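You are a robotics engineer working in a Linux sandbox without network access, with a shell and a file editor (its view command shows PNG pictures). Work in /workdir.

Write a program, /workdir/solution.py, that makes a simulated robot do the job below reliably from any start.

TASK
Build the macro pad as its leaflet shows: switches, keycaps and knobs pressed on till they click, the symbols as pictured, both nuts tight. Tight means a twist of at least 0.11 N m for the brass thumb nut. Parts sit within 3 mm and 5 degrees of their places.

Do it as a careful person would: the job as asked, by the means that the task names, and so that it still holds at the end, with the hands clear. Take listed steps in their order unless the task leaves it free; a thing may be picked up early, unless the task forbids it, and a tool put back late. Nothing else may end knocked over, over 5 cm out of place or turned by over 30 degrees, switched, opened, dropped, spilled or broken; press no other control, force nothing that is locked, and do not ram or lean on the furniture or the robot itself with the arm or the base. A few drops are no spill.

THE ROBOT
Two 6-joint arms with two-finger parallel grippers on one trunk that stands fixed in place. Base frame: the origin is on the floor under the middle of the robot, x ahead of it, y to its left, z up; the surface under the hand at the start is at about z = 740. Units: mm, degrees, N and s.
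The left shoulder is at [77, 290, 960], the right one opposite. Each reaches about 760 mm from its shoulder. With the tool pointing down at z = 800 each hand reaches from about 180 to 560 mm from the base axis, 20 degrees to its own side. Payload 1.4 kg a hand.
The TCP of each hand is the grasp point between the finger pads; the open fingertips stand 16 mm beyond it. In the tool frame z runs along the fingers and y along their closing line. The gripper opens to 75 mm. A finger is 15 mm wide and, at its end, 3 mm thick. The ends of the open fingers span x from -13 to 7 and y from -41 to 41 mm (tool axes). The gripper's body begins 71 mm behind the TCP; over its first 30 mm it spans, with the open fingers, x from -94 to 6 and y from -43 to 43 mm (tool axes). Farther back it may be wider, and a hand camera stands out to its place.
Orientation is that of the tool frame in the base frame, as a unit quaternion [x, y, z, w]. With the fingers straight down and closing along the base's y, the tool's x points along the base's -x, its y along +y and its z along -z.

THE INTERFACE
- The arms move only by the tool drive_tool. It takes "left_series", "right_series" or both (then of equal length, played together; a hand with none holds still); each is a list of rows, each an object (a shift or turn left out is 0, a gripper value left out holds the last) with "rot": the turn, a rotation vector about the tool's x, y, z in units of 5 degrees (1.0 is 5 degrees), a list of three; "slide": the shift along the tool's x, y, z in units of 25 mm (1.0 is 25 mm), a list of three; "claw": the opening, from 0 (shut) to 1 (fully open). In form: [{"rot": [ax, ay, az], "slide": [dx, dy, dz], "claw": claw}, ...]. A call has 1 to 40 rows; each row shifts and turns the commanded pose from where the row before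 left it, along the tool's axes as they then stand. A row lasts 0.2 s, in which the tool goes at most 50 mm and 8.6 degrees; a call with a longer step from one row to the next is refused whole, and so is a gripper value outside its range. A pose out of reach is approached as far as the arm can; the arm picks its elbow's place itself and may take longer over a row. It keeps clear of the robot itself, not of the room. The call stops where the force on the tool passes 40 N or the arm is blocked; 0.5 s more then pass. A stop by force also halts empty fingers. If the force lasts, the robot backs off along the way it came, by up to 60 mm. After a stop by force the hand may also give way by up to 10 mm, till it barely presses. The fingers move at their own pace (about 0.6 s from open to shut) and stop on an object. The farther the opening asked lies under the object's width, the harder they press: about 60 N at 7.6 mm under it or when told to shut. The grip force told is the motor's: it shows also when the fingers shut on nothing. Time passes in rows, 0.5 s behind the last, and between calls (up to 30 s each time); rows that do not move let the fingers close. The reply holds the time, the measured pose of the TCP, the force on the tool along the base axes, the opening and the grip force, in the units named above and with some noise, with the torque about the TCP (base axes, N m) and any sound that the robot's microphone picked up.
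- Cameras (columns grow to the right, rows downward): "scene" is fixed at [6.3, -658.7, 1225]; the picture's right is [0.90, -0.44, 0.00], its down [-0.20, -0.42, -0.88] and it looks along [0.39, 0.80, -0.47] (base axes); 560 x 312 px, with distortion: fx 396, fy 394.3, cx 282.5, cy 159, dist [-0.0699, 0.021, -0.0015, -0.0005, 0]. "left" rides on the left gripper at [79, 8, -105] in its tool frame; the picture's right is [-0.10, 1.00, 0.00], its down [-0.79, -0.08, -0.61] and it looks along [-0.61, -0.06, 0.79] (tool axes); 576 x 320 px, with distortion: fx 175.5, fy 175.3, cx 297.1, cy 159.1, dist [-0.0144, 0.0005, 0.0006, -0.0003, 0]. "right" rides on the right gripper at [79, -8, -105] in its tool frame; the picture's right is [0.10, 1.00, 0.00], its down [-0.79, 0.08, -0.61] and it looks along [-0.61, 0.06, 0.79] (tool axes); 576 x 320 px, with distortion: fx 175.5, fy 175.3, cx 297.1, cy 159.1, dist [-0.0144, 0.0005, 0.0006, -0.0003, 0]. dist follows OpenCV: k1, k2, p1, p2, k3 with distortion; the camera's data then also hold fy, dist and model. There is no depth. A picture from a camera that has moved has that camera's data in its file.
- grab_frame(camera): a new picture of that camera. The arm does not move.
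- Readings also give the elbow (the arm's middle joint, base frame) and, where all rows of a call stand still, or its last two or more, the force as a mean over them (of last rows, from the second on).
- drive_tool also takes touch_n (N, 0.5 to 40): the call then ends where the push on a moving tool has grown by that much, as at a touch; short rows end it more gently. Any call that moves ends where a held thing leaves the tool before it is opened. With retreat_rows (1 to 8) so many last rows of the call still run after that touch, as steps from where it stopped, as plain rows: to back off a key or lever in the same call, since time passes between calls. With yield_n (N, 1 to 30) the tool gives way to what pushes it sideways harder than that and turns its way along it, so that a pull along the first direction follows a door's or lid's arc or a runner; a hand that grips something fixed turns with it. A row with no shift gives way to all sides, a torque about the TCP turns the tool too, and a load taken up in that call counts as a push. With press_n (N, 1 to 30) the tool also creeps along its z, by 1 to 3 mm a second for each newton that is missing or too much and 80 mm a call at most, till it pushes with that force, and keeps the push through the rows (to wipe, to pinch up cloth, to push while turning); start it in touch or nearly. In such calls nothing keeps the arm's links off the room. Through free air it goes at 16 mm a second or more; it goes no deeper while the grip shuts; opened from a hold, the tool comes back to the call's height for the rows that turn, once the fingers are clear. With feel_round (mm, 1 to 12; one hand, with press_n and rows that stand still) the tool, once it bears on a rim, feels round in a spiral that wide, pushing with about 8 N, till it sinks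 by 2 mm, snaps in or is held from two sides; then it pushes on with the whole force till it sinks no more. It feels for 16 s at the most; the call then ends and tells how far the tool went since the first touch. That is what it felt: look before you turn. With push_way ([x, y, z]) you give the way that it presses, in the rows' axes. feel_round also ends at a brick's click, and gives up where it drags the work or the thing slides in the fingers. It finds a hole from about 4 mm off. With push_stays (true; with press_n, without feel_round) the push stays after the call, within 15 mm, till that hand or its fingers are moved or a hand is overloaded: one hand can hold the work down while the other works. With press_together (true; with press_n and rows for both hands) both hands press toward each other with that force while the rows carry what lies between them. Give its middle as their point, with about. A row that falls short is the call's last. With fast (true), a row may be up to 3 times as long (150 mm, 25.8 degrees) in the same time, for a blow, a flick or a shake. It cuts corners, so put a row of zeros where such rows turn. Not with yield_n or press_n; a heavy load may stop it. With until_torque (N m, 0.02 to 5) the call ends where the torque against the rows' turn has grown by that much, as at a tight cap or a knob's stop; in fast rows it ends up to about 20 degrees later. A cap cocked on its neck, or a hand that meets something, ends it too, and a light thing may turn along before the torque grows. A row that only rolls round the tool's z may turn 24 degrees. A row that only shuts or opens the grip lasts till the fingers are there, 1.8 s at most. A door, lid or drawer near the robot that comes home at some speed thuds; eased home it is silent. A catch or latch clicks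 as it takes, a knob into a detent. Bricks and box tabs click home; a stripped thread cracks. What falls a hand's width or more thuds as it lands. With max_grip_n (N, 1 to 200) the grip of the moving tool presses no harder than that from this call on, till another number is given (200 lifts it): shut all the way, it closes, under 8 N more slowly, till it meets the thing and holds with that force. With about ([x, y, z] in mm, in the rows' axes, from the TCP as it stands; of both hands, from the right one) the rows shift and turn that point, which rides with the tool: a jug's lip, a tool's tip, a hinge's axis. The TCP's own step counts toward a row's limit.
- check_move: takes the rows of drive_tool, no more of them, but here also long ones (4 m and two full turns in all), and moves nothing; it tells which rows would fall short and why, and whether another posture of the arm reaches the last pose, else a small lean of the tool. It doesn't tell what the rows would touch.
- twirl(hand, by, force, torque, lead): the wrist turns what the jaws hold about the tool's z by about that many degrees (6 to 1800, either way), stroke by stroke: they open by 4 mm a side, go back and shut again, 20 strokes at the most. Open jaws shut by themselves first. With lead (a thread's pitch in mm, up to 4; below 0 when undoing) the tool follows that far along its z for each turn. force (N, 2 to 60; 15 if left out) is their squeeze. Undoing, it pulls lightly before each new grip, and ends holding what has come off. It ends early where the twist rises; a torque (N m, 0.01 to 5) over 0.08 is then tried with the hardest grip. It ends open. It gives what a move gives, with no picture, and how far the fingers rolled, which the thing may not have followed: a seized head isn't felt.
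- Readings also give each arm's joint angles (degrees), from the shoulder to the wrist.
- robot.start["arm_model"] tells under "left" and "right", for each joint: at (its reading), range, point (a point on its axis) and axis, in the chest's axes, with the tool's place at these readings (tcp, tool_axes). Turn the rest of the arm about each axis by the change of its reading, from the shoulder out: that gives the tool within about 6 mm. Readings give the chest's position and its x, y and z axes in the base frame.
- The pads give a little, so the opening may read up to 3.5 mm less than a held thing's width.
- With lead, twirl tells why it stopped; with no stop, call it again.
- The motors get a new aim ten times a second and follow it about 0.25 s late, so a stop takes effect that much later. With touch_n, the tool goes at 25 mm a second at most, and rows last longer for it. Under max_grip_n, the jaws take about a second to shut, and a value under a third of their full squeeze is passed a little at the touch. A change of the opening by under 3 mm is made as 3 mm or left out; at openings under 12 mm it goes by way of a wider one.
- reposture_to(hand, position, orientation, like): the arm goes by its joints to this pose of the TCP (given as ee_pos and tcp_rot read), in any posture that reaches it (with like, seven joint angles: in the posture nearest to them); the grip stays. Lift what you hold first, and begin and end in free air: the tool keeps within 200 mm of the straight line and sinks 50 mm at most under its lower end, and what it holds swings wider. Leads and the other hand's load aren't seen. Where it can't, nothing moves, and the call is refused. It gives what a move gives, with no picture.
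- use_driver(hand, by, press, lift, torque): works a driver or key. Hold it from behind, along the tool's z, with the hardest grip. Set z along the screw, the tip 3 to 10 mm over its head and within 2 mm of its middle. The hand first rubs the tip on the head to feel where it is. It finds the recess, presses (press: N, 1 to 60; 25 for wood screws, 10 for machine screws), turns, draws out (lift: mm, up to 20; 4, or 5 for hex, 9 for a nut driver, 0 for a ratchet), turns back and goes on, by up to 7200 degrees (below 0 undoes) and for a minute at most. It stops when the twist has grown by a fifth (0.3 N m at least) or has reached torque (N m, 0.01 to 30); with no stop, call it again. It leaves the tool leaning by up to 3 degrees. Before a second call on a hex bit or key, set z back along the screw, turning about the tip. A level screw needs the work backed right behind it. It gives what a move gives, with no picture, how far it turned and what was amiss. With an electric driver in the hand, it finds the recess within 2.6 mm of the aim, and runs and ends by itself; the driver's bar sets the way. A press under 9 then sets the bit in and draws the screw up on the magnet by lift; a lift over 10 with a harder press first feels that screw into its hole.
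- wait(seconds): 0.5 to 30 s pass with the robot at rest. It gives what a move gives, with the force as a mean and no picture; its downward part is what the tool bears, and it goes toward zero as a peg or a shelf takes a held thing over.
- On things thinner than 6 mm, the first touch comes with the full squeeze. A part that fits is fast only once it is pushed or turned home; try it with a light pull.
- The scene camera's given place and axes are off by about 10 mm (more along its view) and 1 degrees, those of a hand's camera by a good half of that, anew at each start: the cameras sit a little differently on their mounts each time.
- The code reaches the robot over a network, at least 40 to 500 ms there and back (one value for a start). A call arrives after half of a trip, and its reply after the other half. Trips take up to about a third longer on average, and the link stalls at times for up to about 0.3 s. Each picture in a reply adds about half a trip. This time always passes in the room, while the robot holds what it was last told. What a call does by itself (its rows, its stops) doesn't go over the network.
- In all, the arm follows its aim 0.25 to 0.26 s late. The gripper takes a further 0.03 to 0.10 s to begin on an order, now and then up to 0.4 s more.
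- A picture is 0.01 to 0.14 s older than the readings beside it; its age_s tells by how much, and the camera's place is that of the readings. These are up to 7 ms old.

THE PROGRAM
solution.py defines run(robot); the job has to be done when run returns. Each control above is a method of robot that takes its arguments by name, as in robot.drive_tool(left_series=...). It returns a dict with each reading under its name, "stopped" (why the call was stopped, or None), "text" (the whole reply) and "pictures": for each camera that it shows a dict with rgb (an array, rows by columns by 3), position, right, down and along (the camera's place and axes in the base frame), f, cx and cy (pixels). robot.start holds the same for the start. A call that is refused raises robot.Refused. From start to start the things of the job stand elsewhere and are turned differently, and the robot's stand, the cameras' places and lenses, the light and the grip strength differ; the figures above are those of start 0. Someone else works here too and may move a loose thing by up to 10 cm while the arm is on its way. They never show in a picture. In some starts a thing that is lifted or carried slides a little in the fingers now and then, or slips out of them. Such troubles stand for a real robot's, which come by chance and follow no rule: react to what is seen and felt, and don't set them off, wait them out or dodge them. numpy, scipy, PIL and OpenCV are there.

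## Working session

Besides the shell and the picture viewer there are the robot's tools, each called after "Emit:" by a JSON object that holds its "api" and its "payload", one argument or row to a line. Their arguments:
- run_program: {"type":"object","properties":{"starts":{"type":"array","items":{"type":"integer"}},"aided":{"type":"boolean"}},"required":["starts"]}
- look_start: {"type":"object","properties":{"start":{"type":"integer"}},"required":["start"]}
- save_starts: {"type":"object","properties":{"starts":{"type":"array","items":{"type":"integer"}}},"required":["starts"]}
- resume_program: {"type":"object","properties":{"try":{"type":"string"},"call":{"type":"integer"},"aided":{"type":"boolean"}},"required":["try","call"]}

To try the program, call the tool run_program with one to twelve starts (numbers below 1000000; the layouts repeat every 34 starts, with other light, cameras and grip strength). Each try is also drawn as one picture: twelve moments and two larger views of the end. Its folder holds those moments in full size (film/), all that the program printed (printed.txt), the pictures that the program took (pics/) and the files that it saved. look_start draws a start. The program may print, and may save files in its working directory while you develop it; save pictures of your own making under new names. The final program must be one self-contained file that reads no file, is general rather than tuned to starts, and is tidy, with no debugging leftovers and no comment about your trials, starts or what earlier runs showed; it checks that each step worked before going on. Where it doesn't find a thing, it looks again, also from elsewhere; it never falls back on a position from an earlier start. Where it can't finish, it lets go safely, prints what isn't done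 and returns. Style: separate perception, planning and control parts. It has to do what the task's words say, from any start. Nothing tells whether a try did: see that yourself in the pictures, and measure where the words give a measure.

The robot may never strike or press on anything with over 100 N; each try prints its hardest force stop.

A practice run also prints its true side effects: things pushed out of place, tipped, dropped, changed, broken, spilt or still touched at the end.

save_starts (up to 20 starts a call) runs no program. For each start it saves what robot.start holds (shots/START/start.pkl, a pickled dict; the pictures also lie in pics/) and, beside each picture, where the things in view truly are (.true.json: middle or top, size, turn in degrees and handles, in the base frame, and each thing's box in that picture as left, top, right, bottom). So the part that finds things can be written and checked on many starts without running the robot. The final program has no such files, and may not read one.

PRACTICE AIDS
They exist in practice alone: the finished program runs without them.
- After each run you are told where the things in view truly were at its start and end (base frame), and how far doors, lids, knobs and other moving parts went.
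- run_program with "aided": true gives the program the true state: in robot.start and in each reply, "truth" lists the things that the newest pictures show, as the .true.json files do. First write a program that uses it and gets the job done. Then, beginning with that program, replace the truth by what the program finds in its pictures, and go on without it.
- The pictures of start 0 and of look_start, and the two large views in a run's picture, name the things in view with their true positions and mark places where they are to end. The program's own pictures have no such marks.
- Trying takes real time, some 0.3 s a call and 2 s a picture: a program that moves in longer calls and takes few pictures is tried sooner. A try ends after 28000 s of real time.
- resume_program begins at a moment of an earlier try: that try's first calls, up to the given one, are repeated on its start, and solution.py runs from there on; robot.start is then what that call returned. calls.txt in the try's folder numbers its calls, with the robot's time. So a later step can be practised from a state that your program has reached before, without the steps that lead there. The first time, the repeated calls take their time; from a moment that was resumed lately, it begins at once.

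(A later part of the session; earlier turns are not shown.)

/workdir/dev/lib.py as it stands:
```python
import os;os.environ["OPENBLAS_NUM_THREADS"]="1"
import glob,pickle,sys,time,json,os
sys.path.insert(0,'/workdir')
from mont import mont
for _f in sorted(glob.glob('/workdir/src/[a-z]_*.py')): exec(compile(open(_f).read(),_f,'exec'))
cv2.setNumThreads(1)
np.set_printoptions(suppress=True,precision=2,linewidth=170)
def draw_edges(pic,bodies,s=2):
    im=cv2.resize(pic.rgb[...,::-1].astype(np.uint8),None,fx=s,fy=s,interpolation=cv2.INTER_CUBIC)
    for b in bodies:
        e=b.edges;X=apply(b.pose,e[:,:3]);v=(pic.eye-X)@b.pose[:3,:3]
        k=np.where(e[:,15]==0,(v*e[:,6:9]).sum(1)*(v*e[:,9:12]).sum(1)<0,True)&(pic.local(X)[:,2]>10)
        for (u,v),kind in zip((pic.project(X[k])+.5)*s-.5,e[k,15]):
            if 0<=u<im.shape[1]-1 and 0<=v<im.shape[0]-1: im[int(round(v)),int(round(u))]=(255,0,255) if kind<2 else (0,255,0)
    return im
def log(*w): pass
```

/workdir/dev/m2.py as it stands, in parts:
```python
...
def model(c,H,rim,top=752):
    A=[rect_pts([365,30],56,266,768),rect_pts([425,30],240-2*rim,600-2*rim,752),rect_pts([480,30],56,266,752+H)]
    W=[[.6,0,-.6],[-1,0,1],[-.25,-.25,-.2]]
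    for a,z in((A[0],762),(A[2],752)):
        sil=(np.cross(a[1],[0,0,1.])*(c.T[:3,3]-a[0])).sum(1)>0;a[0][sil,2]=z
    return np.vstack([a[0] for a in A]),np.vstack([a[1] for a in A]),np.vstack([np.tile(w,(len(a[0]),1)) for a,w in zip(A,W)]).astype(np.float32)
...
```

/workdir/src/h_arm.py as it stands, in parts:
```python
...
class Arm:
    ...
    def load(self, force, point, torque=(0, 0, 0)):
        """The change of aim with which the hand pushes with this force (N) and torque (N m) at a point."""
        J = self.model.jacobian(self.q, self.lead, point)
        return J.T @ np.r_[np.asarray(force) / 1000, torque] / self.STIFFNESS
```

```bash
cd /workdir/dev; cat > bd.py <<'E'
from dbg import *
for S,k in ((15,0),(22,0),(29,1)):
  for f in sorted(glob.glob(f'../runs/036_start{S}/*.ck'))[1::2]:
    n,job,steps,origin=pickle.load(open(f,'rb'));a=job.cell.arms[k]
    print(S,n,a.hand,np.degrees(a.band[0]).round(2),np.degrees(a.band[1]).round(2),a.model.x[24:30].round(2))
E
python bd.py; grep -h "closed\|plan fit" ../runs/036_start15/log.txt | awk '$1>600' | cut -c1-150;grep -h "closed\|plan fit" ../runs/036_start22/log.txt | awk '$1>320 && $1<340 || $1>960 && $1<1040' | cut -c1-150; grep -h "closed\|plan fit" ../runs/036_start29/log.txt | awk '$1>900 && $1<950' | cut -c1-150
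```

```text
15 20 left [-0.27 -0.95 -0.9  -0.2  -0.38 -0.33] [0.27 0.95 0.3  0.55 0.38 0.33] [-0.44 -0.07  0.17  0.05 -0.05 -0.  ]
15 163 left [-0.27 -1.   -0.86 -0.31 -0.38 -0.33] [0.27 0.76 0.22 0.49 0.38 0.33] [-0.38 -0.02 -0.05 -0.06 -0.12 -0.05]
15 251 left [-0.27 -1.02 -0.8  -0.3  -0.38 -0.33] [0.27 0.75 0.25 0.3  0.38 0.33] [-0.27 -0.04 -0.03 -0.08 -0.1  -0.06]
15 339 left [-0.27 -0.96 -0.66 -0.12 -0.38 -0.33] [0.27 0.76 0.12 0.32 0.38 0.33] [-0.26 -0.03 -0.02 -0.05 -0.1  -0.08]
15 480 left [-0.23 -0.9  -0.69 -0.21 -0.38 -0.56] [0.25 0.68 0.36 0.42 0.38 0.45] [-0.26 -0.03 -0.02 -0.04 -0.12 -0.09]
15 688 left [-0.23 -1.11 -0.34 -0.61 -0.38 -0.56] [0.25 0.66 0.72 0.13 0.38 0.45] [-0.27 -0.04 -0.02 -0.04 -0.13 -0.06]
15 815 left [-0.23 -1.21 -0.22 -0.94 -0.38 -0.56] [ 0.25  0.55  1.1  -0.01  0.38  0.45] [-0.3  -0.03 -0.03 -0.04 -0.12 -0.06]
15 969 left [-0.23 -1.27 -0.2  -0.98 -0.38 -0.56] [ 0.25  0.56  1.28 -0.08  0.38  0.45] [-0.31 -0.03 -0.04 -0.04 -0.12 -0.06]
22 21 left [-0.27 -0.95 -0.9  -0.2  -0.38 -0.33] [0.27 0.95 0.3  0.55 0.38 0.33] [-0.34  0.05  0.03  0.02 -0.1  -0.03]
22 161 left [-0.27 -0.99 -0.81 -0.27 -0.38 -0.33] [0.27 0.78 0.26 0.46 0.38 0.33] [-0.49 -0.08  0.   -0.07 -0.16 -0.07]
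22 231 left [-0.27 -1.05 -0.73 -0.39 -0.38 -0.33] [0.27 0.74 0.35 0.48 0.38 0.33] [-0.43 -0.1   0.02 -0.05 -0.19 -0.1 ]
22 327 left [-0.27 -1.   -0.66 -0.16 -0.38 -0.33] [0.27 0.77 0.23 0.33 0.38 0.33] [-0.29 -0.1   0.   -0.05 -0.19 -0.09]
22 414 left [-0.27 -1.05 -0.59 -0.38 -0.38 -0.33] [0.27 0.74 0.36 0.29 0.38 0.33] [-0.27 -0.1  -0.01 -0.04 -0.2  -0.1 ]
22 682 left [-0.34 -0.93 -0.87 -0.19 -0.38 -0.62] [0.3  0.79 0.38 0.48 0.38 0.49] [-0.26 -0.1  -0.01 -0.04 -0.19 -0.08]
22 868 left [-0.34 -0.93 -0.79 -0.24 -0.38 -0.62] [0.3  0.74 0.31 0.47 0.38 0.49] [-0.29 -0.1  -0.01 -0.04 -0.19 -0.09]
22 969 left [-0.34 -0.93 -0.79 -0.24 -0.38 -0.62] [0.3  0.74 0.31 0.47 0.38 0.49] [-0.29 -0.1  -0.01 -0.04 -0.19 -0.09]
22 1097 left [-0.4  -0.93 -0.8  -0.16 -0.38 -0.62] [0.3  0.82 0.22 0.56 0.38 0.49] [-0.32 -0.09 -0.02 -0.05 -0.18 -0.09]
29 20 right [-0.27 -0.95 -0.9  -0.2  -0.38 -0.33] [0.27 0.95 0.3  0.55 0.38 0.33] [-0.46 -0.06  0.06 -0.03 -0.17 -0.03]
29 170 right [-0.27 -0.95 -0.9  -0.25 -0.38 -0.33] [0.27 0.67 0.3  0.55 0.38 0.33] [-0.35 -0.01  0.08 -0.03 -0.02 -0.08]
29 238 right [-0.27 -0.95 -0.9  -0.25 -0.38 -0.33] [0.27 0.67 0.3  0.55 0.38 0.33] [-0.35 -0.01  0.08 -0.03 -0.02 -0.08]
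29 339 right [-0.27 -0.95 -0.83 -0.21 -0.38 -0.33] [0.27 0.67 0.28 0.5  0.38 0.33] [-0.44 -0.1   0.   -0.07 -0.11 -0.11]
29 480 right [-0.27 -0.97 -0.75 -0.27 -0.38 -0.33] [0.27 0.65 0.28 0.39 0.38 0.33] [-0.46 -0.1   0.01 -0.07 -0.15 -0.11]
29 700 right [-0.3  -0.81 -1.06 -0.1  -0.38 -0.31] [0.24 0.7  0.14 0.6  0.38 0.63] [-0.48 -0.11  0.01 -0.07 -0.16 -0.1 ]
29 863 right [-0.47 -0.81 -1.32 -0.04 -0.38 -0.31] [0.24 0.88 0.11 0.86 0.38 0.75] [-0.53 -0.11  0.02 -0.04 -0.18 -0.1 ]
29 966 right [-0.47 -1.04 -1.03 -0.24 -0.38 -0.31] [0.24 0.75 0.29 0.37 0.38 0.75] [-0.5  -0.12  0.01 -0.05 -0.18 -0.08]
620 plan fit red keycap [-105.0 -250.7 6.7]y-41t0 (left y49 l0 o28 sq1 c0.5) 2.67 0.00 
666 closed 17.2 18.0 [-1.6 2.7 -0.2][-0.9 -0.5 0.9] [-1.2 0.0 18.8] wanted [1.5 0.0 13.0] <red [-105 -251 6] y-41 t0> case[56.3 1.6]0.7
703 closed 16.9 18.0 [-0.5 -0.5 0.3][-0.3 0.4 -0.6] [4.3 0.0 12.4] wanted [4.0 0.0 13.0] <green [160 -112 -6] y80 t0> case[56.2 1.2]0.6
718 plan fit green keycap [0.5 -177.4 6.1]y-150t0 (left y-150 l0 o28 sq1 c0.0) 1.00 -90.0 
749 closed 17.5 18.0 [-0.4 -0.4 0.5][-0.3 -0.2 -1.0] [0.7 0.0 15.9] wanted [1.5 0.0 13.0] <green [-1 -176 6] y-151 t0> case[56.3 1.1]0.6
775 plan fit white keycap [170.6 33.1 -5.0]y26t0 (left y26 l20 o28 sq1 c0.0) 1.98 -90.0 
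792 closed 17.1 18.0 [-0.3 -0.1 -0.2][0.1 -0.1 0.3] [6.2 0.0 15.4] wanted [4.0 0.0 13.0] <white [171 33 -6] y25 t0> case[56.3 1.6]0.7
815 plan fit yellow keycap [116.9 -211.7 6.3]y-117t0 (right y63 l20 o28 sq1 c0.0) 1.44 90.0 
839 closed 17.2 18.0 [0.1 0.5 0.4][0.1 0.1 -0.9] [3.4 0.0 12.6] wanted [4.0 0.0 13.0] <yellow [117 -212 6] y-117 t0> case[56.3 1.6]0.7
890 closed 17.1 18.0 [-1.0 0.6 1.2][0.1 -0.1 0.2] [5.2 0.0 11.7] wanted [4.0 0.0 13.0] <blue [249 -250 -6] y-89 t0> case[56.2 1.5]0.7
904 plan fit blue keycap [-23.6 -175.0 6.1]y-135t0 (left y-135 l0 o28 sq1 c0.0) 1.00 -90.0 
946 closed 17.5 18.0 [1.0 0.1 -0.3][-1.3 -0.9 0.1] [2.5 0.0 17.9] wanted [1.5 -0.0 13.0] <blue [-22 -175 6] y-135 t0> case[56.3 1.0]0.7
969 plan fit knob [14.3 -241.7 8.6]y0t0 (right y-75 l0 o32 sq1 c0.0) 0.00 135 
985 closed 20.7 21.7 [0.4 0.1 0.4][0.0 0.1 0.1] [1.7 0.0 12.6] wanted [1.5 0.0 13.0] <knob [14 -242 8] y-45 t0> case[56.3 1.5]0.7
1008 plan fit knob [-138.9 -173.4 -3.4]y0t0 (left y-150 l38 o32 sq1 c0.0) 2.71 -105 
1018 plan fit knob [-138.7 -173.7 -3.3]y0t0 (right y0 l-25 o32 sq1 c0.4) 3.87 135 
1034 closed 20.6 21.9 [-0.2 -0.7 -0.2][-0.2 -0.1 -0.1] [-1.4 0.0 13.8] wanted [-1.6 0.0 13.0] <knob [-139 -174 -4] y-166 t0> case[56.3 1.3]0.7
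327 plan fit switch [162.4 224.3 -4.0]y33t0 (left y-57 l20 o25 sq1 c0.0) 2.27 -90.0 
337 closed 14.6 14.6 [0.5 -0.2 -0.4][0.0 -0.2 -0.4] [6.3 0.0 17.1] wanted [4.3 0.0 13.9] <sw [163 224 -4] y-147 t0> case[29.9 1.0]0.0
993 closed 17.3 18.0 [3.4 -1.7 -0.8][0.2 -0.2 0.2] [-0.9 0.0 14.2] wanted [4.0 0.0 13.0] <blue [235 -268 -6] y-36 t0> case[33.6 0.4]-0.2
1002 plan fit blue keycap [-45.9 -147.8 6.1]y60t0 (left y60 l0 o28 sq1 c0.0) 1.02 -90.0 
1033 closed 17.4 18.0 [-1.5 -0.3 0.1][0.1 0.2 1.0] [2.5 0.0 10.9] wanted [1.5 0.0 13.0] <blue [-46 -147 6] y60 t0> case[33.6 0.4]-0.2
914 plan fit blue keycap [176.5 -237.6 -5.9]y-129t0 (right y51 l0 o28 sq1 c0.0) 1.18 90.0 
946 closed 17.4 18.0 [0.4 -0.8 2.9][-0.1 0.0 -0.1] [2.2 0.0 9.2] wanted [1.5 0.0 13.0] <blue [177 -238 -6] y-128 t0> case[58.8 -1.3]-0.6
```

```bash
cd /workdir; ls; wc -l src/*.py; cat solution.py; ls dev runs | head -100
```

```text
__pycache__
dev
mont.py
pics
runs
shots
solution.py
src
start0
tr.py
up.py
v
   184 src/a_geometry.py
   163 src/b_models.py
   357 src/c_tracking.py
   262 src/d_parts.py
    95 src/e_estimation.py
   153 src/f_survey.py
   381 src/g_planning.py
   246 src/h_arm.py
   127 src/i_cell.py
   191 src/j_scout.py
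   282 src/k_skills.py
   197 src/l_large.py
   213 src/m_job.py
  2851 total
import sys;sys.path.insert(0,'/workdir/dev')
from dbg import *
def run(robot): play(robot,None,limit=2200)
dev:
007_start0.pkl
007_start0_q.pkl
007_start3.pkl
__pycache__
bd.py
bv.py
cams.pkl
cams2.pkl
clut.py
cm.py
data.py
dbg.py
det.py
dry.py
dry2.py
ed.py
ex.py
ex2.py
ex3.py
exp0.py
f1.pkl
f1.py
f2.py
f3.py
f4.py
hb.py
hb2.py
hb3.py
hs.py
hs2.py
id.py
id2.py
id3.py
id4.py
ins.py
kin0.py
kn.py
kn2.py
lf.py
lib.py
m1.py
m2.py
m3.py
nu.py
nu2.py
off.py
old_geometry.py
parts0.py
pb.py
pb2.py
plan.py
plot.py
pr.sh
q.py
r1.py
reach.py
rec.py
rec2.py
rec3.py
rp.py
s1.py
s2.pkl
s2.py
st.py
sy.py
t1.py
t2.py
t3.py
top.py
vis0.py

runs:
002_start1
004_start0
005_start0
006_start0
007_start0
007_start3
008_start0
008_start3
009_start0
009_start3
010_start0
011_start0
012_start0
013_start0
013_start3
014_start22
015_start22
016_start22
017_start15
017_start22
017_start29
018_start10
018_start13
018_start18
018_start2
018_start20
018_start26
```

```bash
cd /workdir; cat src/a_geometry.py src/b_models.py
```

```text
from functools import partial

import cv2
import numpy as np
from scipy.spatial.transform import Rotation

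# =============================================================================
# Geometry
# =============================================================================
UP = np.array([0.0, 0.0, 1.0])
HANDS = ("left", "right")


def unit(v):
    v = np.asarray(v, float)
    return v / np.maximum(np.linalg.norm(v, axis=-1, keepdims=True), 1e-12)


def turn(axis, angle):
    """Rotation matrix about a unit axis, angle in radians."""
    x, y, z = axis
    c, s = np.cos(angle), np.sin(angle)
    k = 1 - c
    return np.array([[c + x * x * k, x * y * k - z * s, x * z * k + y * s],
                     [y * x * k + z * s, c + y * y * k, y * z * k - x * s],
                     [z * x * k - y * s, z * y * k + x * s, c + z * z * k]])


def exp_rot(w):
    return cv2.Rodrigues(np.asarray(w, float))[0]


def log_rot(R):
    w = 0.5 * np.array([R[2, 1] - R[1, 2], R[0, 2] - R[2, 0], R[1, 0] - R[0, 1]])
    s, c = np.linalg.norm(w), 0.5 * (np.trace(R) - 1)
    if c < -0.99:
        return Rotation.from_matrix(R).as_rotvec()
    return w * (np.arctan2(s, c) / s) if s > 1e-12 else w


def rot_x(deg):
    return turn((1, 0, 0), np.radians(deg))


def rot_y(deg):
    return turn((0, 1, 0), np.radians(deg))


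def rot_z(deg):
    return turn((0, 0, 1), np.radians(deg))


def pose(R=np.eye(3), p=(0, 0, 0)):
    T = np.eye(4)
    T[:3, :3], T[:3, 3] = R, p
    return T


def inverse(T):
    return pose(T[:3, :3].T, -T[:3, :3].T @ T[:3, 3])


def apply(T, points):
    return np.asarray(points, float) @ T[:3, :3].T + T[:3, 3]


def shifted(T, d):
    return pose(T[:3, :3], T[:3, 3] + d)


def raised(T, height):
    return shifted(T, height * UP)


def nudged(T, x):
    """T shifted by x[:3] and turned about its own origin by x[3:], both in the outer axes."""
    return pose(exp_rot(x[3:6]) @ T[:3, :3], T[:3, 3] + x[:3])


def difference(A, B):
    """The nudge that takes pose A to pose B."""
    return np.r_[B[:3, 3] - A[:3, 3], log_rot(B[:3, :3] @ A[:3, :3].T)]


def carry(offset):
    """Turns a small nudge of one point of a rigid body into that of the point at this offset."""
    G = np.eye(6)
    G[:3, 3:] = np.cross(np.eye(3), offset).T
    return G


def yaw_of(T):
    return np.degrees(np.arctan2(T[1, 0], T[0, 0]))


def tilt_of(T):
    """Angle between the z axis of T and the vertical, in degrees."""
    return np.degrees(np.arccos(np.clip(T[2, 2], -1, 1)))


def wrap(deg, period=360):
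    return (deg + period / 2) % period - period / 2


def tool_down(yaw=0.0, lean=0.0):
    """Tool axes pointing down; a positive lean lowers the camera's side of the hand."""
    return rot_z(yaw) @ rot_y(-lean) @ np.diag([-1.0, 1.0, -1.0])


class Kinematics:
    """One arm's six joints, from the model that the robot gives at the start."""
    JOINTS = [0, 1, 3, 4, 5, 6]

    def __init__(self, start, hand):
        model = start["arm_model"][hand]
        chest = pose(np.array(start["chest axes"], float).T, start["chest position"])
        self.zero = np.radians(model["at"])[self.JOINTS]
        self.low, self.high = np.radians(model["range"])[self.JOINTS].T
        self.points = apply(chest, np.array(model["point"])[self.JOINTS])
        self.axes = unit(np.array(model["axis"])[self.JOINTS] @ chest[:3, :3].T)
        axes = Rotation.from_matrix(chest[:3, :3] @ np.array(model["tool_axes"]).T).as_matrix()
        self.tool = pose(axes, apply(chest, model["tcp"]))
        wrist = self.points[4] + self.axes[4] * ((self.points[5] - self.points[4]) @ self.axes[4])
        outward = unit(np.cross(self.axes[1], UP))
        self.wrist = apply(inverse(self.tool), wrist)
        self.links = self._flat(np.diff(np.vstack([self.points[:4], wrist]), axis=0), outward)
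        self.swing = self._flat(self.axes[4], outward)
        self.offsets = self.zero - self._angles(self.tool[:3, :3], self.tool[:3, 3])[0]

    def chain(self, q):
        """Tool pose, and the axis and a point of every joint."""
        R, p, axes, points = np.eye(3), np.zeros(3), [], []
        for axis, point, angle in zip(self.axes, self.points, q - self.zero):
            axes.append(R @ axis)
            points.append(R @ point + p)
            R = R @ turn(axis, angle)
            p = points[-1] - R @ point
        return pose(R, p) @ self.tool, np.array(axes), np.array(points)

    def forward(self, q):
        return self.chain(q)[0]

    def jacobian(self, q):
        T, a, points = self.chain(q)
        r = T[:3, 3] - points
        swing = a[:, [1, 2, 0]] * r[:, [2, 0, 1]] - a[:, [2, 0, 1]] * r[:, [1, 2, 0]]
        return T, np.vstack([swing.T, a.T])

    def _flat(self, v, outward):
        """A vector in the arm's upright plane as a complex number."""
        return (v * outward).sum(-1) + 1j * v[..., 2]

    def _angles(self, R, p):
        """The joint angles but for a constant each, in closed form, and the elbow's cosine."""
        wrist = R @ self.wrist + p - self.points[0]
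        outward = unit(wrist * (1, 1, 0))
        side = np.cross(UP, outward)
        roll = R @ (self.axes[5] @ self.tool[:3, :3])
        swing = unit(np.cross(side, roll)) * np.sign(np.cross(self.axes[1], self.axes[5]) @ self.axes[4])
        pitch = self._flat(swing, outward) / self.swing
        span = self._flat(wrist, outward) - self.links[0] - self.links[3] * pitch
        upper, lower = np.abs(self.links[1:3])
        cosine = (np.abs(span) ** 2 - upper ** 2 - lower ** 2) / (2 * upper * lower)
        elbow = np.arccos(np.clip(cosine, -1, 1))
        shoulder = -np.angle(span) - np.angle(upper + lower * np.exp(1j * elbow))

        def between(a, b, axis):
            return np.arctan2((np.cross(a, b) * axis).sum(-1), (a * b).sum(-1))

        return np.stack([np.arctan2(outward[..., 1], outward[..., 0]) * self.axes[0, 2], shoulder, elbow,
                         -np.angle(pitch) - shoulder - elbow, between(side, roll, swing),
                         between(swing, R[..., 0], roll)], -1), cosine

    def solve(self, T):
        """Joint angles for one tool pose or a stack of them; out of reach, the elbow's is overstretched."""
        q, cosine = self._angles(T[..., :3, :3], T[..., :3, 3])
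        q[..., 2] -= np.clip(cosine - 1, 0, 1)
        middle = (self.low + self.high) / 2
        return middle + wrap(q + self.offsets - middle, 2 * np.pi)

    def margin(self, q):
        """How far (degrees) the joints stay from their limits and the elbow from being stretched."""
        limits = np.minimum(q - self.low, self.high - q).min(-1)
        return np.degrees(np.minimum(limits, q[..., 2] - self.offsets[2] - 0.2))


# =============================================================================
# What the things look like (mm). The world frame lies in the middle of the
# board's top: x toward the leaflet, y along the board to the left, z up.
# =============================================================================
TABLE_Z = -12.0
BOARD = np.array([120.0, 300.0])          # half sizes
MAT = np.array([114.0, 294.0])
PADS = [(75, 275), (75, 225), (75, 175), (10, 250), (10, 200)]
PAD_HALF, PAD_HEIGHT = 7.0, 3.5
RAILS_Y, RAIL = (-85.0, 85.0), np.array([28.0, 7.0])
FRAME_X, CASE_X = -60.0, 55.0             # where the kit's board carries them
LEAFLET, LEAFLET_LEAN = (210.0, 297.0), 26.0   # half its width and its height; degrees from the vertical

# The case's frame lies in the middle of its top, the wooden frame's in the middle of its underside.
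PLATE = np.array([28.0, 133.0])
CASE_HEIGHT, CASE_FEET, FRAME_HEIGHT, RAIL_HEIGHT = 20.0, 1.5, 6.0, 10.0
SOCKETS_Y = 44.0 + 19.05 * np.array([2, 1, 0, -1, -2])
SOCKET_HALF = 7.2
SHAFTS_Y, SHAFT_HEIGHT = (-35.0, -75.0), 16.0
STUDS_Y, STUD_HEIGHT = (118.0, -118.0), 14.0
WINDOW_Y, WINDOW = 44.0, np.array([10.0, 48.1])

# A finger in the tool frame: its flat front, then (z, x of its back edge, thickness) from the tip upward.
FINGER_FRONT, FINGER_TIP, WIDEST = 7.0, 16.0, 75.0
FINGER = np.array([(16, -4, 2.85), (-12, -25, 7.7), (-47.6, -45, 21.9), (-62, -52, 25)])
PALM = np.array([(-94, -47, -135), (8, 47, -62)], float)
SLIDEWAY = np.array([(-91, -63, -141), (3, 63, -101)], float)
CAMERA = np.array([(62, -26, -128), (98, 26, -92)], float)
WRIST = np.array([(-35, -35, -230), (35, 35, -135)], float)
PLINTH = (162.0, 872.0)                   # the front and the top of what the arms stand on, in the base frame
SHOULDER_ROOM = 88.0                      # how near the camera may come to its own arm's shoulder


def ground(points):
    """The height of the table, the board or one of its pads under these points."""
    xy = np.asarray(points, float)[..., :2]
    on_pad = (np.abs(xy[..., None, :] - PADS).max(-1) < PAD_HALF).any(-1)
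    return np.where((np.abs(xy) < BOARD).all(-1), on_pad * PAD_HEIGHT, TABLE_Z)


def material(colour, brightness, tint, gloss=0.0, mirror=0.0):
    """Mean and inverse covariance of a face's colour, as a multiple of the mat's. A mirror may show the wood."""
    colour, wood = np.array(colour, float), mirror * np.array([0.3, -0.1, -0.45])
    varies = brightness ** 2 * np.outer(colour, colour) + np.outer(wood, wood) + gloss ** 2 + tint ** 2 * np.eye(3)
    return colour, np.linalg.inv(varies)


MATERIALS = {
    "ground": material((1, 1, 1), 3, 3),
    "black": material((0.35, 0.33, 0.33), 0.4, 0.05),
    "hole": material((0.25, 0.2, 0.15), 0.5, 0.12),
    "milky": material((1.5, 1.35, 1.25), 0.35, 0.08),
    "stem": material((1.1, 0.35, 0.3), 0.35, 0.1, 0.1),
    "knurl": material((0.8, 0.48, 0.14), 0.8, 0.1, 0.1),
    "brass": material((1.3, 0.9, 0.3), 1.4, 0.15, 0.9),
    "steel wall": material((0.75, 0.75, 0.7), 0.6, 0.1, mirror=1.0),
    "steel rim": material((1.4, 1.3, 1.2), 0.7, 0.15, mirror=0.5),
    "steel": material((1.0, 0.93, 0.87), 1.1, 0.1, mirror=0.4),
    "ink": material((0.4, 0.35, 0.25), 0.5, 0.15),
    "paint": material((1.8, 1.7, 1.6), 0.3, 0.15),
    "white": material((1.6, 1.45, 1.35), 0.35, 0.08),
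    "green": material((0.45, 0.95, 0.5), 0.35, 0.08, 0.1),
    "red": material((1.4, 0.35, 0.3), 0.35, 0.08, 0.1),
    "blue": material((0.35, 0.6, 1.1), 0.35, 0.08, 0.1),
    "yellow": material((1.7, 1.2, 0.25), 0.35, 0.1, 0.1),
}


# The middling colour of each kind of part against the mat's (see `shades`), and how much it varies.
LOOKS = {
    "switch": ((0.15, -0.07, -0.1), (0.09, 0.04, 0.3)),
    "nut": ((0.29, -0.91, -0.78), (0.05, 0.12, 0.2)),
    "knob": ((0.05, -0.03, 0.0), (0.03, 0.04, 0.3)),
    "white keycap": ((0.06, -0.08, 0.25), (0.03, 0.035, 0.17)),
    "green keycap": ((-0.57, -0.43, -0.36), (0.11, 0.07, 0.25)),
    "red keycap": ((0.99, -0.13, -0.49), (0.16, 0.06, 0.25)),
    "blue keycap": ((-0.34, 0.43, -0.42), (0.1, 0.08, 0.25)),
    "yellow keycap": ((0.23, -1.08, -0.25), (0.05, 0.12, 0.15)),
}


def square(half, z):
    return np.array([(half, -half, z), (half, half, z), (-half, half, z), (-half, -half, z)], float)


def circle(radius, z, count=16):
    angles = np.linspace(0, 2 * np.pi, count, endpoint=False)
    radius *= 1 + 3.3 / count ** 2
    return np.c_[radius * np.cos(angles), radius * np.sin(angles), np.full(count, z)]


def walls(low, high, stuff):
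    """The faces between two rings, as (corners, material)."""
    return [(np.array([low[i - 1], low[i], high[i], high[i - 1]]), stuff) for i in range(len(low))]


def block(low, high, stuff, ends=None):
    return walls(low, high, stuff) + [(low[::-1], ends or stuff), (high, ends or stuff)]


def bar(left, right, half_left, half_right):
    """A piece of a symbol that is symmetric about the x axis."""
    return [(left, -half_left), (right, -half_right), (right, half_right), (left, half_left)]


class Kind:
    """A kind of small part: blocks stacked along z, the origin in the middle. `period` is the turn about z
    that leaves it as it was (0: any) and `tilts` are the ways in which it may lie."""
    LABELS = 255                          # those that no face takes are left for what lies round the part

    def __init__(self, name, family, count, height, width, period, tilts, faces):
        self.name, self.family, self.count, self.period, self.tilts = name, family, count, period, tilts
        self.height, self.width = height, width
        self.rests = [tilt for tilt in tilts if tilt % 180 == 0 or tilt > 60]
        faces = [(points - height / 2 * UP, stuff) for points, stuff in faces]
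        self.points = np.vstack([points for points, _ in faces])
        ends = np.cumsum([len(points) for points, _ in faces])
        self.spans = [slice(a, b) for a, b in zip(np.r_[0, ends], ends)]
        self.middles = np.array([points.mean(0) for points, _ in faces])
        self.normals = unit([np.cross(np.roll(points, 1, 0), points).sum(0) for points, _ in faces])
        stuffs = ["ground"] + [stuff for _, stuff in faces]
        self.labels = [stuffs.index(stuff) if stuff in ("ink", "paint") else i for i, stuff in enumerate(stuffs)][1:]
        stuffs += ["ground"] * (self.LABELS - len(stuffs))
        self.colours, self.firmness = (np.array([MATERIALS[stuff][i] for stuff in stuffs]) for i in (0, 1))

    def depth(self, R):
        """How far the lowest point lies under the middle."""
        return -(self.points @ R[2]).min()

    def attitudes(self):
        for tilt in self.tilts:
            upright = tilt % 180 == 0
            period = min(self.period, 90 if tilt else 360) if upright else 360
            for yaw in np.arange(0, period or 1, 15 if upright else 20):
                yield rot_z(yaw) @ rot_x(tilt)


def keycap(colour, stuff, *symbol):
    faces = block(square(9, 0), square(7.1, 12), colour) + [(square(2.4, -0.1)[::-1], "hole")]
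    faces += [(np.c_[piece, np.full(len(piece), 12.1)], stuff) for piece in symbol]
    return Kind(f"{colour} keycap", "keycap", 1, 12.0, 18.0, 360, (0, 180, 100, 48), faces)


SWITCH = Kind("switch", "switch", 5, 16.0, 15.4, 90, (0, 80, 105, 35),
              block(square(6.6, 0), square(7.3, 7), "black") + block(square(7.3, 7), square(5.65, 12.3), "milky")
              + [(square(3.4, 12.4), "stem")] + block(square(1.7, 12.4), square(1.7, 15.6), "stem"))
NUT = Kind("nut", "nut", 2, 14.0, 17.0, 0, (0, 180, 90, 45),
           block(circle(6, 0, 12), circle(6, 4, 12), "knurl", "brass")
           + block(circle(8.45, 4), circle(8.45, 14), "knurl", "brass")
           + [(circle(2.5, 14.1, 8), "hole"), (circle(2.5, -0.1, 8)[::-1], "hole")])
KNOB = Kind("knob", "knob", 2, 17.0, 21.5, 0, (0, 180, 88, 45),
            walls(circle(10.8, 0), circle(10.6, 16.1), "steel wall") + walls(circle(10.6, 16.1), circle(9.7, 17), "steel rim")
            + [(circle(9.7, 17), "steel"), (circle(10.8, 0)[::-1], "steel wall"), (circle(3.2, -0.1, 8)[::-1], "hole")])
# From left to right on the finished pad; each symbol stands upright when its x points to the right.
KEYCAPS = [keycap("white", "ink", bar(-3.4, -2.1, 3.2, 3.2), bar(-1.9, 3.3, 0, 3.2)),
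           keycap("green", "paint", bar(-2.5, 4.3, 3.9, 0)),
           keycap("red", "paint", bar(-4.8, -2.6, 1.4, 1.4), bar(-2.6, 0.1, 1.4, 3.7), bar(1.1, 4.9, 0.75, 0.75)),
           keycap("blue", "paint", bar(-4.6, 1.5, 2.5, 2.5), bar(1.2, 4.7, 0, 2.5)),
           keycap("yellow", "ink", [(-2.6, -3.6), (2.6, -3.6), (2.6, 0.2), (-2.6, 0.2)],
                  [(-4.1, 0.1), (4.1, 0.1), (0, 4.2)])]
KINDS = [SWITCH, NUT, KNOB] + KEYCAPS
```

```bash
cd /workdir; cat src/c_tracking.py
```

```text
# =============================================================================
# Perception: pictures, and the poses of the large things from their edges
# =============================================================================
class Picture:
    """A hand camera's picture, with its lens and its pose in the world."""
    blur = 0.7

    def __init__(self, data):
        self.rgb = np.asarray(data["rgb"], np.float32)
        self.height, self.width = self.rgb.shape[:2]
        self.K = np.array([[data["f"], 0, data["cx"]], [0, data.get("fy", data["f"]), data["cy"]], [0, 0, 1]])
        self.dist = np.array(data.get("dist", np.zeros(5)), float)
        axes = np.array([data["right"], data["down"], data["along"]]).T
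        self.reported = pose(Rotation.from_matrix(axes).as_matrix(), data["position"])
        self.pose, self.scenery = self.reported, []
        self.hidden = np.zeros((self.height, self.width), np.uint8)

    @property
    def eye(self):
        return self.pose[:3, 3]

    def local(self, points):
        return (np.asarray(points, float) - self.eye) @ self.pose[:3, :3]

    def project(self, points):
        return self.project_local(self.local(points))

    def project_local(self, X):
        depth = np.maximum(X[..., 2], 1.0)
        x, y = X[..., 0] / depth, X[..., 1] / depth
        k1, k2, p1, p2 = self.dist[:4]
        r = np.minimum(x * x + y * y, 6.0)
        gain = 1 + k1 * r + k2 * r * r
        near = r < 6
        u = x * gain + near * (2 * p1 * x * y + p2 * (r + 2 * x * x))
        v = y * gain + near * (p1 * (r + 2 * y * y) + 2 * p2 * x * y)
        return np.stack([self.K[0, 0] * u + self.K[0, 2], self.K[1, 1] * v + self.K[1, 2]], -1)

    def rays(self, uv):
        xy = cv2.undistortPoints(np.array(uv, float).reshape(-1, 1, 2), self.K, self.dist).reshape(-1, 2)
        return np.c_[xy, np.ones(len(xy))] @ self.pose[:3, :3].T

    def on_level(self, uv, z):
        """Where the rays through these pixels meet the level z."""
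        rays = self.rays(uv)
        return self.eye + rays * ((z - self.eye[2]) / np.minimum(rays[:, 2:], -1e-3))

    def sample(self, uv, image=None):
        uv = uv.astype(np.float32)
        return cv2.remap(self.rgb if image is None else image, uv[..., 0], uv[..., 1], cv2.INTER_LINEAR,
                         borderMode=cv2.BORDER_REPLICATE)

    def outline(self, points):
        return cv2.convexHull(self.project(points).astype(np.float32))[:, 0]

    def hide(self, points, margin=1):
        """Marks the convex hull of the points as covered."""
        outline = [np.rint(np.clip(self.outline(points), -5000, 5000) * 8).astype(np.int32)]
        cv2.fillPoly(self.hidden, outline, 1, shift=3)
        cv2.polylines(self.hidden, outline, True, 1, 2 * margin, shift=3)

    def shows(self, uv):
        """Which pixels lie in the picture and off the robot's own hand."""
        uv = np.clip(uv, -9, 9999).astype(np.float32)
        flat = uv.reshape(-1, uv.shape[-2], 2)
        blocked = cv2.remap(self.hidden, flat[..., 0], flat[..., 1], cv2.INTER_NEAREST, borderValue=1)
        return blocked.reshape(uv.shape[:-1]) == 0


OUTLINE, CREASE, LINE = range(3)
WARM = np.array([1.0, 0.0, -1.0])
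BRIGHT = np.array([1.0, 1.0, 1.0]) / 3
BLUISH = np.array([0.0, -0.5, 1.5])


def edge(a, b, face, other, contrast, kind=OUTLINE, spacing=4.0):
    """Samples along an edge between two faces, one to a row. `contrast` weighs the colours so that
    the step from outside to inside comes to about 1 or more, as a share of the brightness."""
    a, b = np.array(a, float), np.array(b, float)
    count = max(2, round(np.linalg.norm(b - a) / spacing))
    points = a + np.outer((np.arange(count) + 0.5) / count, b - a)
    return np.c_[points, np.tile(np.r_[unit(b - a), face, other, contrast, kind], (count, 1))]


def rim(middle, half, z, face, contrast, kind=OUTLINE, hole=False, spacing=4.0, trim=0.0):
    """The four edges round a level rectangle, or round a rectangular hole."""
    rows = []
    for side in np.array([[1, 0, 0], [0, 1, 0], [-1, 0, 0], [0, -1, 0]], float):
        along = np.cross(UP, side)
        size = np.r_[half, 0]
        centre, reach = np.r_[middle, z] + side * size, along * (size - trim)
        rows.append(edge(centre - reach, centre + reach, face, -side if hole else side, contrast, kind, spacing))
    return np.vstack(rows)


def round_hole(y, radius, z, contrast):
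    angles = np.linspace(0, 2 * np.pi, int(radius * 3) + 3, endpoint=False)
    out = np.c_[np.cos(angles), np.sin(angles), 0 * angles]
    same = np.ones((len(out), 1))
    return np.c_[out * radius + (0, y, z), np.cross(UP, out), same * UP, -out, same * contrast, same * CREASE]


def board_edges():
    rows = [rim((0, 0), MAT, 0, UP, -WARM / 0.25, CREASE, spacing=5)]
    for x in np.arange(-106, 100, 20.0):
        rows.append(edge((x, -286, 0), (x, 274, 0), UP, (1, 0, 0), BRIGHT / 0.03, LINE, 10))
    for y in np.arange(-286, 280, 20.0):
        rows.append(edge((-106, y, 0), (94, y, 0), UP, (0, 1, 0), BRIGHT / 0.03, LINE, 10))
    for pad in PADS:
        rows += [rim(pad, (PAD_HALF, PAD_HALF), z, face, -BRIGHT / 0.4, trim=1)
                 for z, face in ((PAD_HEIGHT, UP), (0, -UP))]
    return np.vstack(rows)


def case_edges(open_sockets=range(5)):
    rows = [rim((0, 0), PLATE - 0.5, CASE_FEET - CASE_HEIGHT, -UP, -BRIGHT / 0.35, spacing=7),
            rim((0, 0), PLATE + (0.3, -0.1), -0.35, UP, -BRIGHT / 0.35, spacing=3)]
    rows += [rim((0, SOCKETS_Y[i]), (SOCKET_HALF + 0.1,) * 2, 0, UP, BLUISH / 0.4, CREASE, True, 3, 1)
             for i in open_sockets]
    return np.vstack(rows)


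def frame_edges(loose=True):
    rows = [rim((0, 0), PLATE, FRAME_HEIGHT, UP, WARM / 0.5, spacing=3, trim=4),
            rim((0, 0), PLATE - 0.5, 0.4, -UP, WARM / 0.5, spacing=5, trim=4),
            rim((0, WINDOW_Y), WINDOW - 0.2, FRAME_HEIGHT, UP, WARM / 0.5, hole=True, spacing=3, trim=1)]
    if loose:
        rows += [round_hole(y, 3.0, FRAME_HEIGHT, WARM / 0.6) for y in STUDS_Y]
        rows += [round_hole(y, 6.2, FRAME_HEIGHT, WARM / 0.6) for y in SHAFTS_Y]
    return np.vstack(rows)


def finger_edges(opening):
    rows, dark, front = [], -BRIGHT / 0.5, (1, 0, 0)
    for side in (-1, 1):
        outer = [(FINGER_FRONT, side * (opening / 2 + thick), z) for z, _, thick in FINGER]
        inner = [(FINGER_FRONT, side * opening / 2, z) for z, _, _ in FINGER]
        back = [(x, side * opening / 2, z) for z, x, _ in FINGER]
        inward = (0, -side, 0)
        rows += [edge(outer[0], outer[1], front, unit((0, side, 0.17)), dark, spacing=2),
                 edge(outer[1], outer[2], front, unit((0, side, 0.4)), dark, spacing=2)[:10],
                 edge(inner[0], inner[1], front, inward, dark, spacing=2),
                 edge(inner[0], back[0], inward, UP, dark, spacing=2)[1:],
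                 edge(back[0], back[1], inward, (-0.8, 0, 0.6), dark, spacing=2)]
    return np.vstack(rows)


def corners(low, high):
    return np.array(np.meshgrid(*zip(low, high))).reshape(3, -1).T.astype(float)


def hand_hulls(opening):
    """The fingers and the palm as convex sets of points in the tool frame."""
    hulls = [corners(*PALM), corners((-52, -opening / 2 - 26, -80), (8, opening / 2 + 26, -58))]
    for side in (-1, 1):
        rings = [corners((x, side * opening / 2, z), (FINGER_FRONT, side * (opening / 2 + thick), z))
                 for z, x, thick in FINGER]
        hulls += [np.vstack(pair) for pair in zip(rings, rings[1:])]
    return hulls


def box(T, low, high):
    """A box as its middle's pose and its half sizes."""
    low, high = np.array(low, float), np.array(high, float)
    return T @ pose(p=(low + high) / 2), (high - low) / 2


def frame_boxes():
    """The wooden frame as four boxes round its window."""
    (x, y), (a, b) = PLATE, WINDOW
    spans = [(-x, -y, -a, y), (a, -y, x, y), (-a, -y, a, WINDOW_Y - b), (-a, WINDOW_Y + b, a, y)]
    return [box(np.eye(4), (x0, y0, 0), (x1, y1, FRAME_HEIGHT)) for x0, y0, x1, y1 in spans]


def slab(T, half, low, high):
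    return box(T, (*np.negative(half), low), (*half, high))


def posts(case):
    """The studs and the shafts as boxes."""
    return [slab(case @ pose(p=(0, y, 0)), (radius, radius), 0, height)
            for ys, radius, height in ((STUDS_Y, 2.0, STUD_HEIGHT), (SHAFTS_Y, 3.0, SHAFT_HEIGHT)) for y in ys]


def board_boxes():
    boxes = [slab(np.eye(4), BOARD, TABLE_Z, 0)]
    boxes += [slab(pose(p=(*pad, 0)), (PAD_HALF, PAD_HALF), 0, PAD_HEIGHT) for pad in PADS]
    return boxes + [slab(pose(p=(FRAME_X, y, 0)), RAIL, 0, RAIL_HEIGHT) for y in RAILS_Y]


def scenery(case, frame):
    """All the large things as boxes, in the order in which they are drawn; holes are flat ones."""
    boxes = board_boxes() + [slab(np.eye(4), MAT, 0, 0.01), slab(case, PLATE, CASE_FEET - CASE_HEIGHT, 0)] + posts(case)
    boxes += [slab(case @ pose(p=(0, y, 0)), (SOCKET_HALF, SOCKET_HALF), 0, 0.01) for y in SOCKETS_Y]
    boxes += [(frame @ T, half) for T, half in frame_boxes()]
    boxes += [slab(frame @ pose(p=(0, y, FRAME_HEIGHT)), (half, half), 0, 0.01)
              for ys, half in ((STUDS_Y, 2.7), (SHAFTS_Y, 5.5)) for y in ys]
    return sorted(boxes, key=lambda entry: round(entry[0][2, 3] + entry[1][2], 3))


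def behind(eye, points, boxes):
    """Which points are hidden from the eye by one of the boxes."""
    hidden = np.zeros(len(points), bool)
    for T, half in boxes:
        start = (eye - T[:3, 3]) @ T[:3, :3]
        ray = (points - eye) @ T[:3, :3] + 1e-9
        a, b = (-half - start) / ray, (half - start) / ray
        enter, leave = np.minimum(a, b).max(1), np.maximum(a, b).min(1)
        hidden |= (enter < leave) & (leave > 0) & (enter < 1)
    return hidden


def spread(shift, turn_deg):
    """Covariance of a pose from its spread in mm and degrees (one value, or one for each axis)."""
    return np.diag(np.r_[np.broadcast_to(shift, 3), np.radians(np.broadcast_to(turn_deg, 3))] ** 2 + 1e-12)


class Body:
    """A rigid thing that is followed by its edges; without a covariance it stands fixed."""

    def __init__(self, edges, T=np.eye(4), covariance=None, boxes=()):
        self.edges, self.pose, self.covariance, self.boxes = edges, T, covariance, boxes
        self.seen, self.found, self.lost = 0, 0, False

    def solids(self):
        return [(self.pose @ T, half) for T, half in self.boxes]


class EdgeFit:
    """Moves the camera and the free bodies till their edges lie on those of the picture."""
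    STEP = 0.5

    def __init__(self, picture, covariance, bodies, screens=()):
        self.picture, self.bodies, self.screens = picture, bodies, list(screens)
        self.free = [picture] + [body for body in bodies if body.covariance is not None]
        self.first = [thing.pose for thing in self.free]
        self.prior = np.zeros((6 * len(self.free),) * 2)
        for i, block in enumerate([covariance] + [body.covariance for body in self.free[1:]]):
            self.prior[6 * i:6 * i + 6, 6 * i:6 * i + 6] = block
        self.root = np.linalg.cholesky(self.prior)
        self.x = np.zeros(len(self.prior))
        self.covariance = self.prior

    def _set(self, x):
        self.x = x
        for thing, first, step in zip(self.free, self.first, (self.root @ x).reshape(-1, 6)):
            thing.pose = nudged(first, step)

    def _look(self, reach, lines):
        """For every visible sample: how the picture answers along its normal, and its Jacobian."""
        picture = self.picture
        owner = np.concatenate([np.full(len(body.edges), i) for i, body in enumerate(self.bodies)])
        rows = np.vstack([np.c_[apply(body.pose, body.edges[:, :3]),
                                (body.edges[:, 3:12].reshape(-1, 3) @ body.pose[:3, :3].T).reshape(-1, 9),
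                                body.edges[:, 12:]] for body in self.bodies])
        X, kind = rows[:, :3], rows[:, 15]
        view = unit(picture.eye - X)
        front, other = (view * rows[:, 6:9]).sum(1), (view * rows[:, 9:12]).sum(1)
        local = picture.local(X)
        keep = np.where(kind == OUTLINE, front * other < 0, front > 0.15) & (local[:, 2] > 20)
        keep &= (kind != LINE) | (lines & (front * picture.K[0, 0] > 0.45 * local[:, 2]))
        keep[keep] = picture.shows(picture.project_local(local[keep])[None])[0] if keep.any() else []
        outward = np.where(kind[:, None] == OUTLINE, rows[:, 6:9] + rows[:, 9:12], rows[:, 9:12])
        boxes = self.screens + [solid for body in self.bodies for solid in body.solids()]
        keep[keep] = ~behind(picture.eye, X[keep] + 0.8 * outward[keep] + 0.2 * view[keep], boxes)
        rows, X, kind, local, owner, outward = (a[keep] for a in (rows, X, kind, local, owner, outward))
        if not len(rows):
            return None

        uv = picture.project_local(local)
        tangent = unit(picture.project(X + 0.5 * rows[:, 3:6]) - uv)
        normal = tangent[:, ::-1] * (1, -1)
        normal *= np.sign(((picture.project(X + outward) - uv) * normal).sum(1))[:, None]
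        offsets = np.arange(-reach - 2, reach + 2.1, self.STEP)
        path = uv[:, None] + normal[:, None] * offsets[:, None]
        width = np.where(kind == LINE, 2.5, 1.0)[:, None, None] * tangent[:, None]
        colours = sum(picture.sample(path + k * width) for k in (-1, -0.5, 0, 0.5, 1)) / 5
        value = np.einsum("ijk,ik->ij", colours, rows[:, 12:15])
        light = colours.mean(2)
        light = (light[:, :-8] + light[:, 8:]) / 2 + 10
        step = value[:, 2:-6] - value[:, 6:-2]
        ridge = value[:, 4:-4] - (value[:, :-8] + value[:, 8:]) / 2
        answer = np.where(kind[:, None] == LINE, ridge, step)
        clear = picture.shows(path)
        answer *= clear[:, :-8] & clear[:, 8:]

        pull = np.c_[normal, -(normal * local[:, :2]).sum(1) / local[:, 2]] * picture.K[0, 0] / local[:, 2:]
        pull = pull @ picture.pose[:3, :3].T
        J = np.zeros((len(X), len(self.x)))
        J[:, :6] = -np.c_[pull, np.cross(X - picture.eye, pull)]
        for i, body in enumerate(self.free[1:], 1):
            own = owner == self.bodies.index(body)
            J[own, 6 * i:6 * i + 6] = np.c_[pull, np.cross(X - body.pose[:3, 3], pull)][own]
        return offsets[4:-4], answer, answer / light, J @ self.root, kind, owner

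    def search(self, reach):
        """Finds the best match within the priors, from far off, by ever narrower random trials."""
        seen = self._look(reach, False)
        if seen is None:
            return
        offsets, _, strength, J, _, _ = seen
        strength, J = strength[::2], J[::2]
        score = np.clip(strength - 0.2, 0, 0.8).astype(np.float32)
        random = np.random.default_rng(0)
        mean, root = self.x, 1.3 * np.eye(len(self.x))
        for blur in reach / self.STEP * 0.3 * 0.72 ** np.arange(7):
            width = 2 * int(blur) + 1
            soft = cv2.blur(cv2.dilate(score, np.ones((1, width))), (width, 1), borderType=cv2.BORDER_CONSTANT)
            trials = mean + random.standard_normal((500, len(mean))) @ root.T
            index = np.rint(((trials - self.x) @ J.T - offsets[0]) / self.STEP).astype(int)
            total = soft[np.arange(len(J)), np.clip(index, 0, len(offsets) - 1)].sum(1) - 0.5 * (trials ** 2).sum(1)
            best = trials[np.argsort(-total)[:40]]
            mean = best.mean(0)
            root = np.linalg.cholesky(0.75 * np.cov(best.T) + 0.25 * root @ root.T)
        self._set(mean)

    def refine(self, reach, lines=False):
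        """Robust least squares on the nearest edges."""
        seen = self._look(reach, lines)
        if seen is None:
            return
        offsets, answer, strength, J, kind, owner = seen
        peak = (answer[:, 1:-1] >= answer[:, :-2]) & (answer[:, 1:-1] > answer[:, 2:])
        peak &= (answer[:, :-2] > 0) & (answer[:, 2:] > 0) & (strength[:, 1:-1] > 0.35)
        merit = peak * np.minimum(strength[:, 1:-1], 1.5) * np.exp(-0.5 * (offsets[1:-1] / (0.7 * reach)) ** 2)
        at, each = merit.argmax(1) + 1, np.arange(len(J))
        left, top, right = (answer[each, at + k] for k in (-1, 0, 1))
        miss = offsets[at] + self.STEP * 0.5 * (left - right) / np.minimum(left - 2 * top + right, -1e-6)
        trust = peak.any(1) * np.minimum(strength[each, at], 1) / np.where(kind == LINE, 0.9, 0.7) ** 2
        step = np.zeros(len(self.x))
        for scale in np.geomspace(max(reach / 2, 0.4), max(reach / 6, 0.4), 5):
            weight = trust / (1 + ((miss - J @ step) / scale) ** 2) ** 2
            normal = (J.T * weight) @ J + np.eye(len(step))
            step = np.linalg.solve(normal, (J.T * weight) @ miss - self.x)
        self.covariance = self.root @ np.linalg.solve(normal, self.root.T)
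        good = (trust > 0) & (np.abs(miss - J @ step) < 0.8)
        for i, body in enumerate(self.bodies):
            own = (owner == i) & (kind != LINE)
            body.seen, body.found = own.sum(), (own & good).sum()
        self._set(self.x + step)

    def run(self, reach):
        while reach > 5:
            self.search(reach)
            reach /= 2.5
        for reach, lines in ((4, False), (2.5, False), (2, True), (1.5, True)):
            self.refine(reach, lines)
        return self

    def block(self, thing):
        i = 6 * self.free.index(thing)
        return self.covariance[i:i + 6, i:i + 6]

    def share_found(self):
        return sum(body.found for body in self.bodies) / (sum(body.seen for body in self.bodies) + 10)
```

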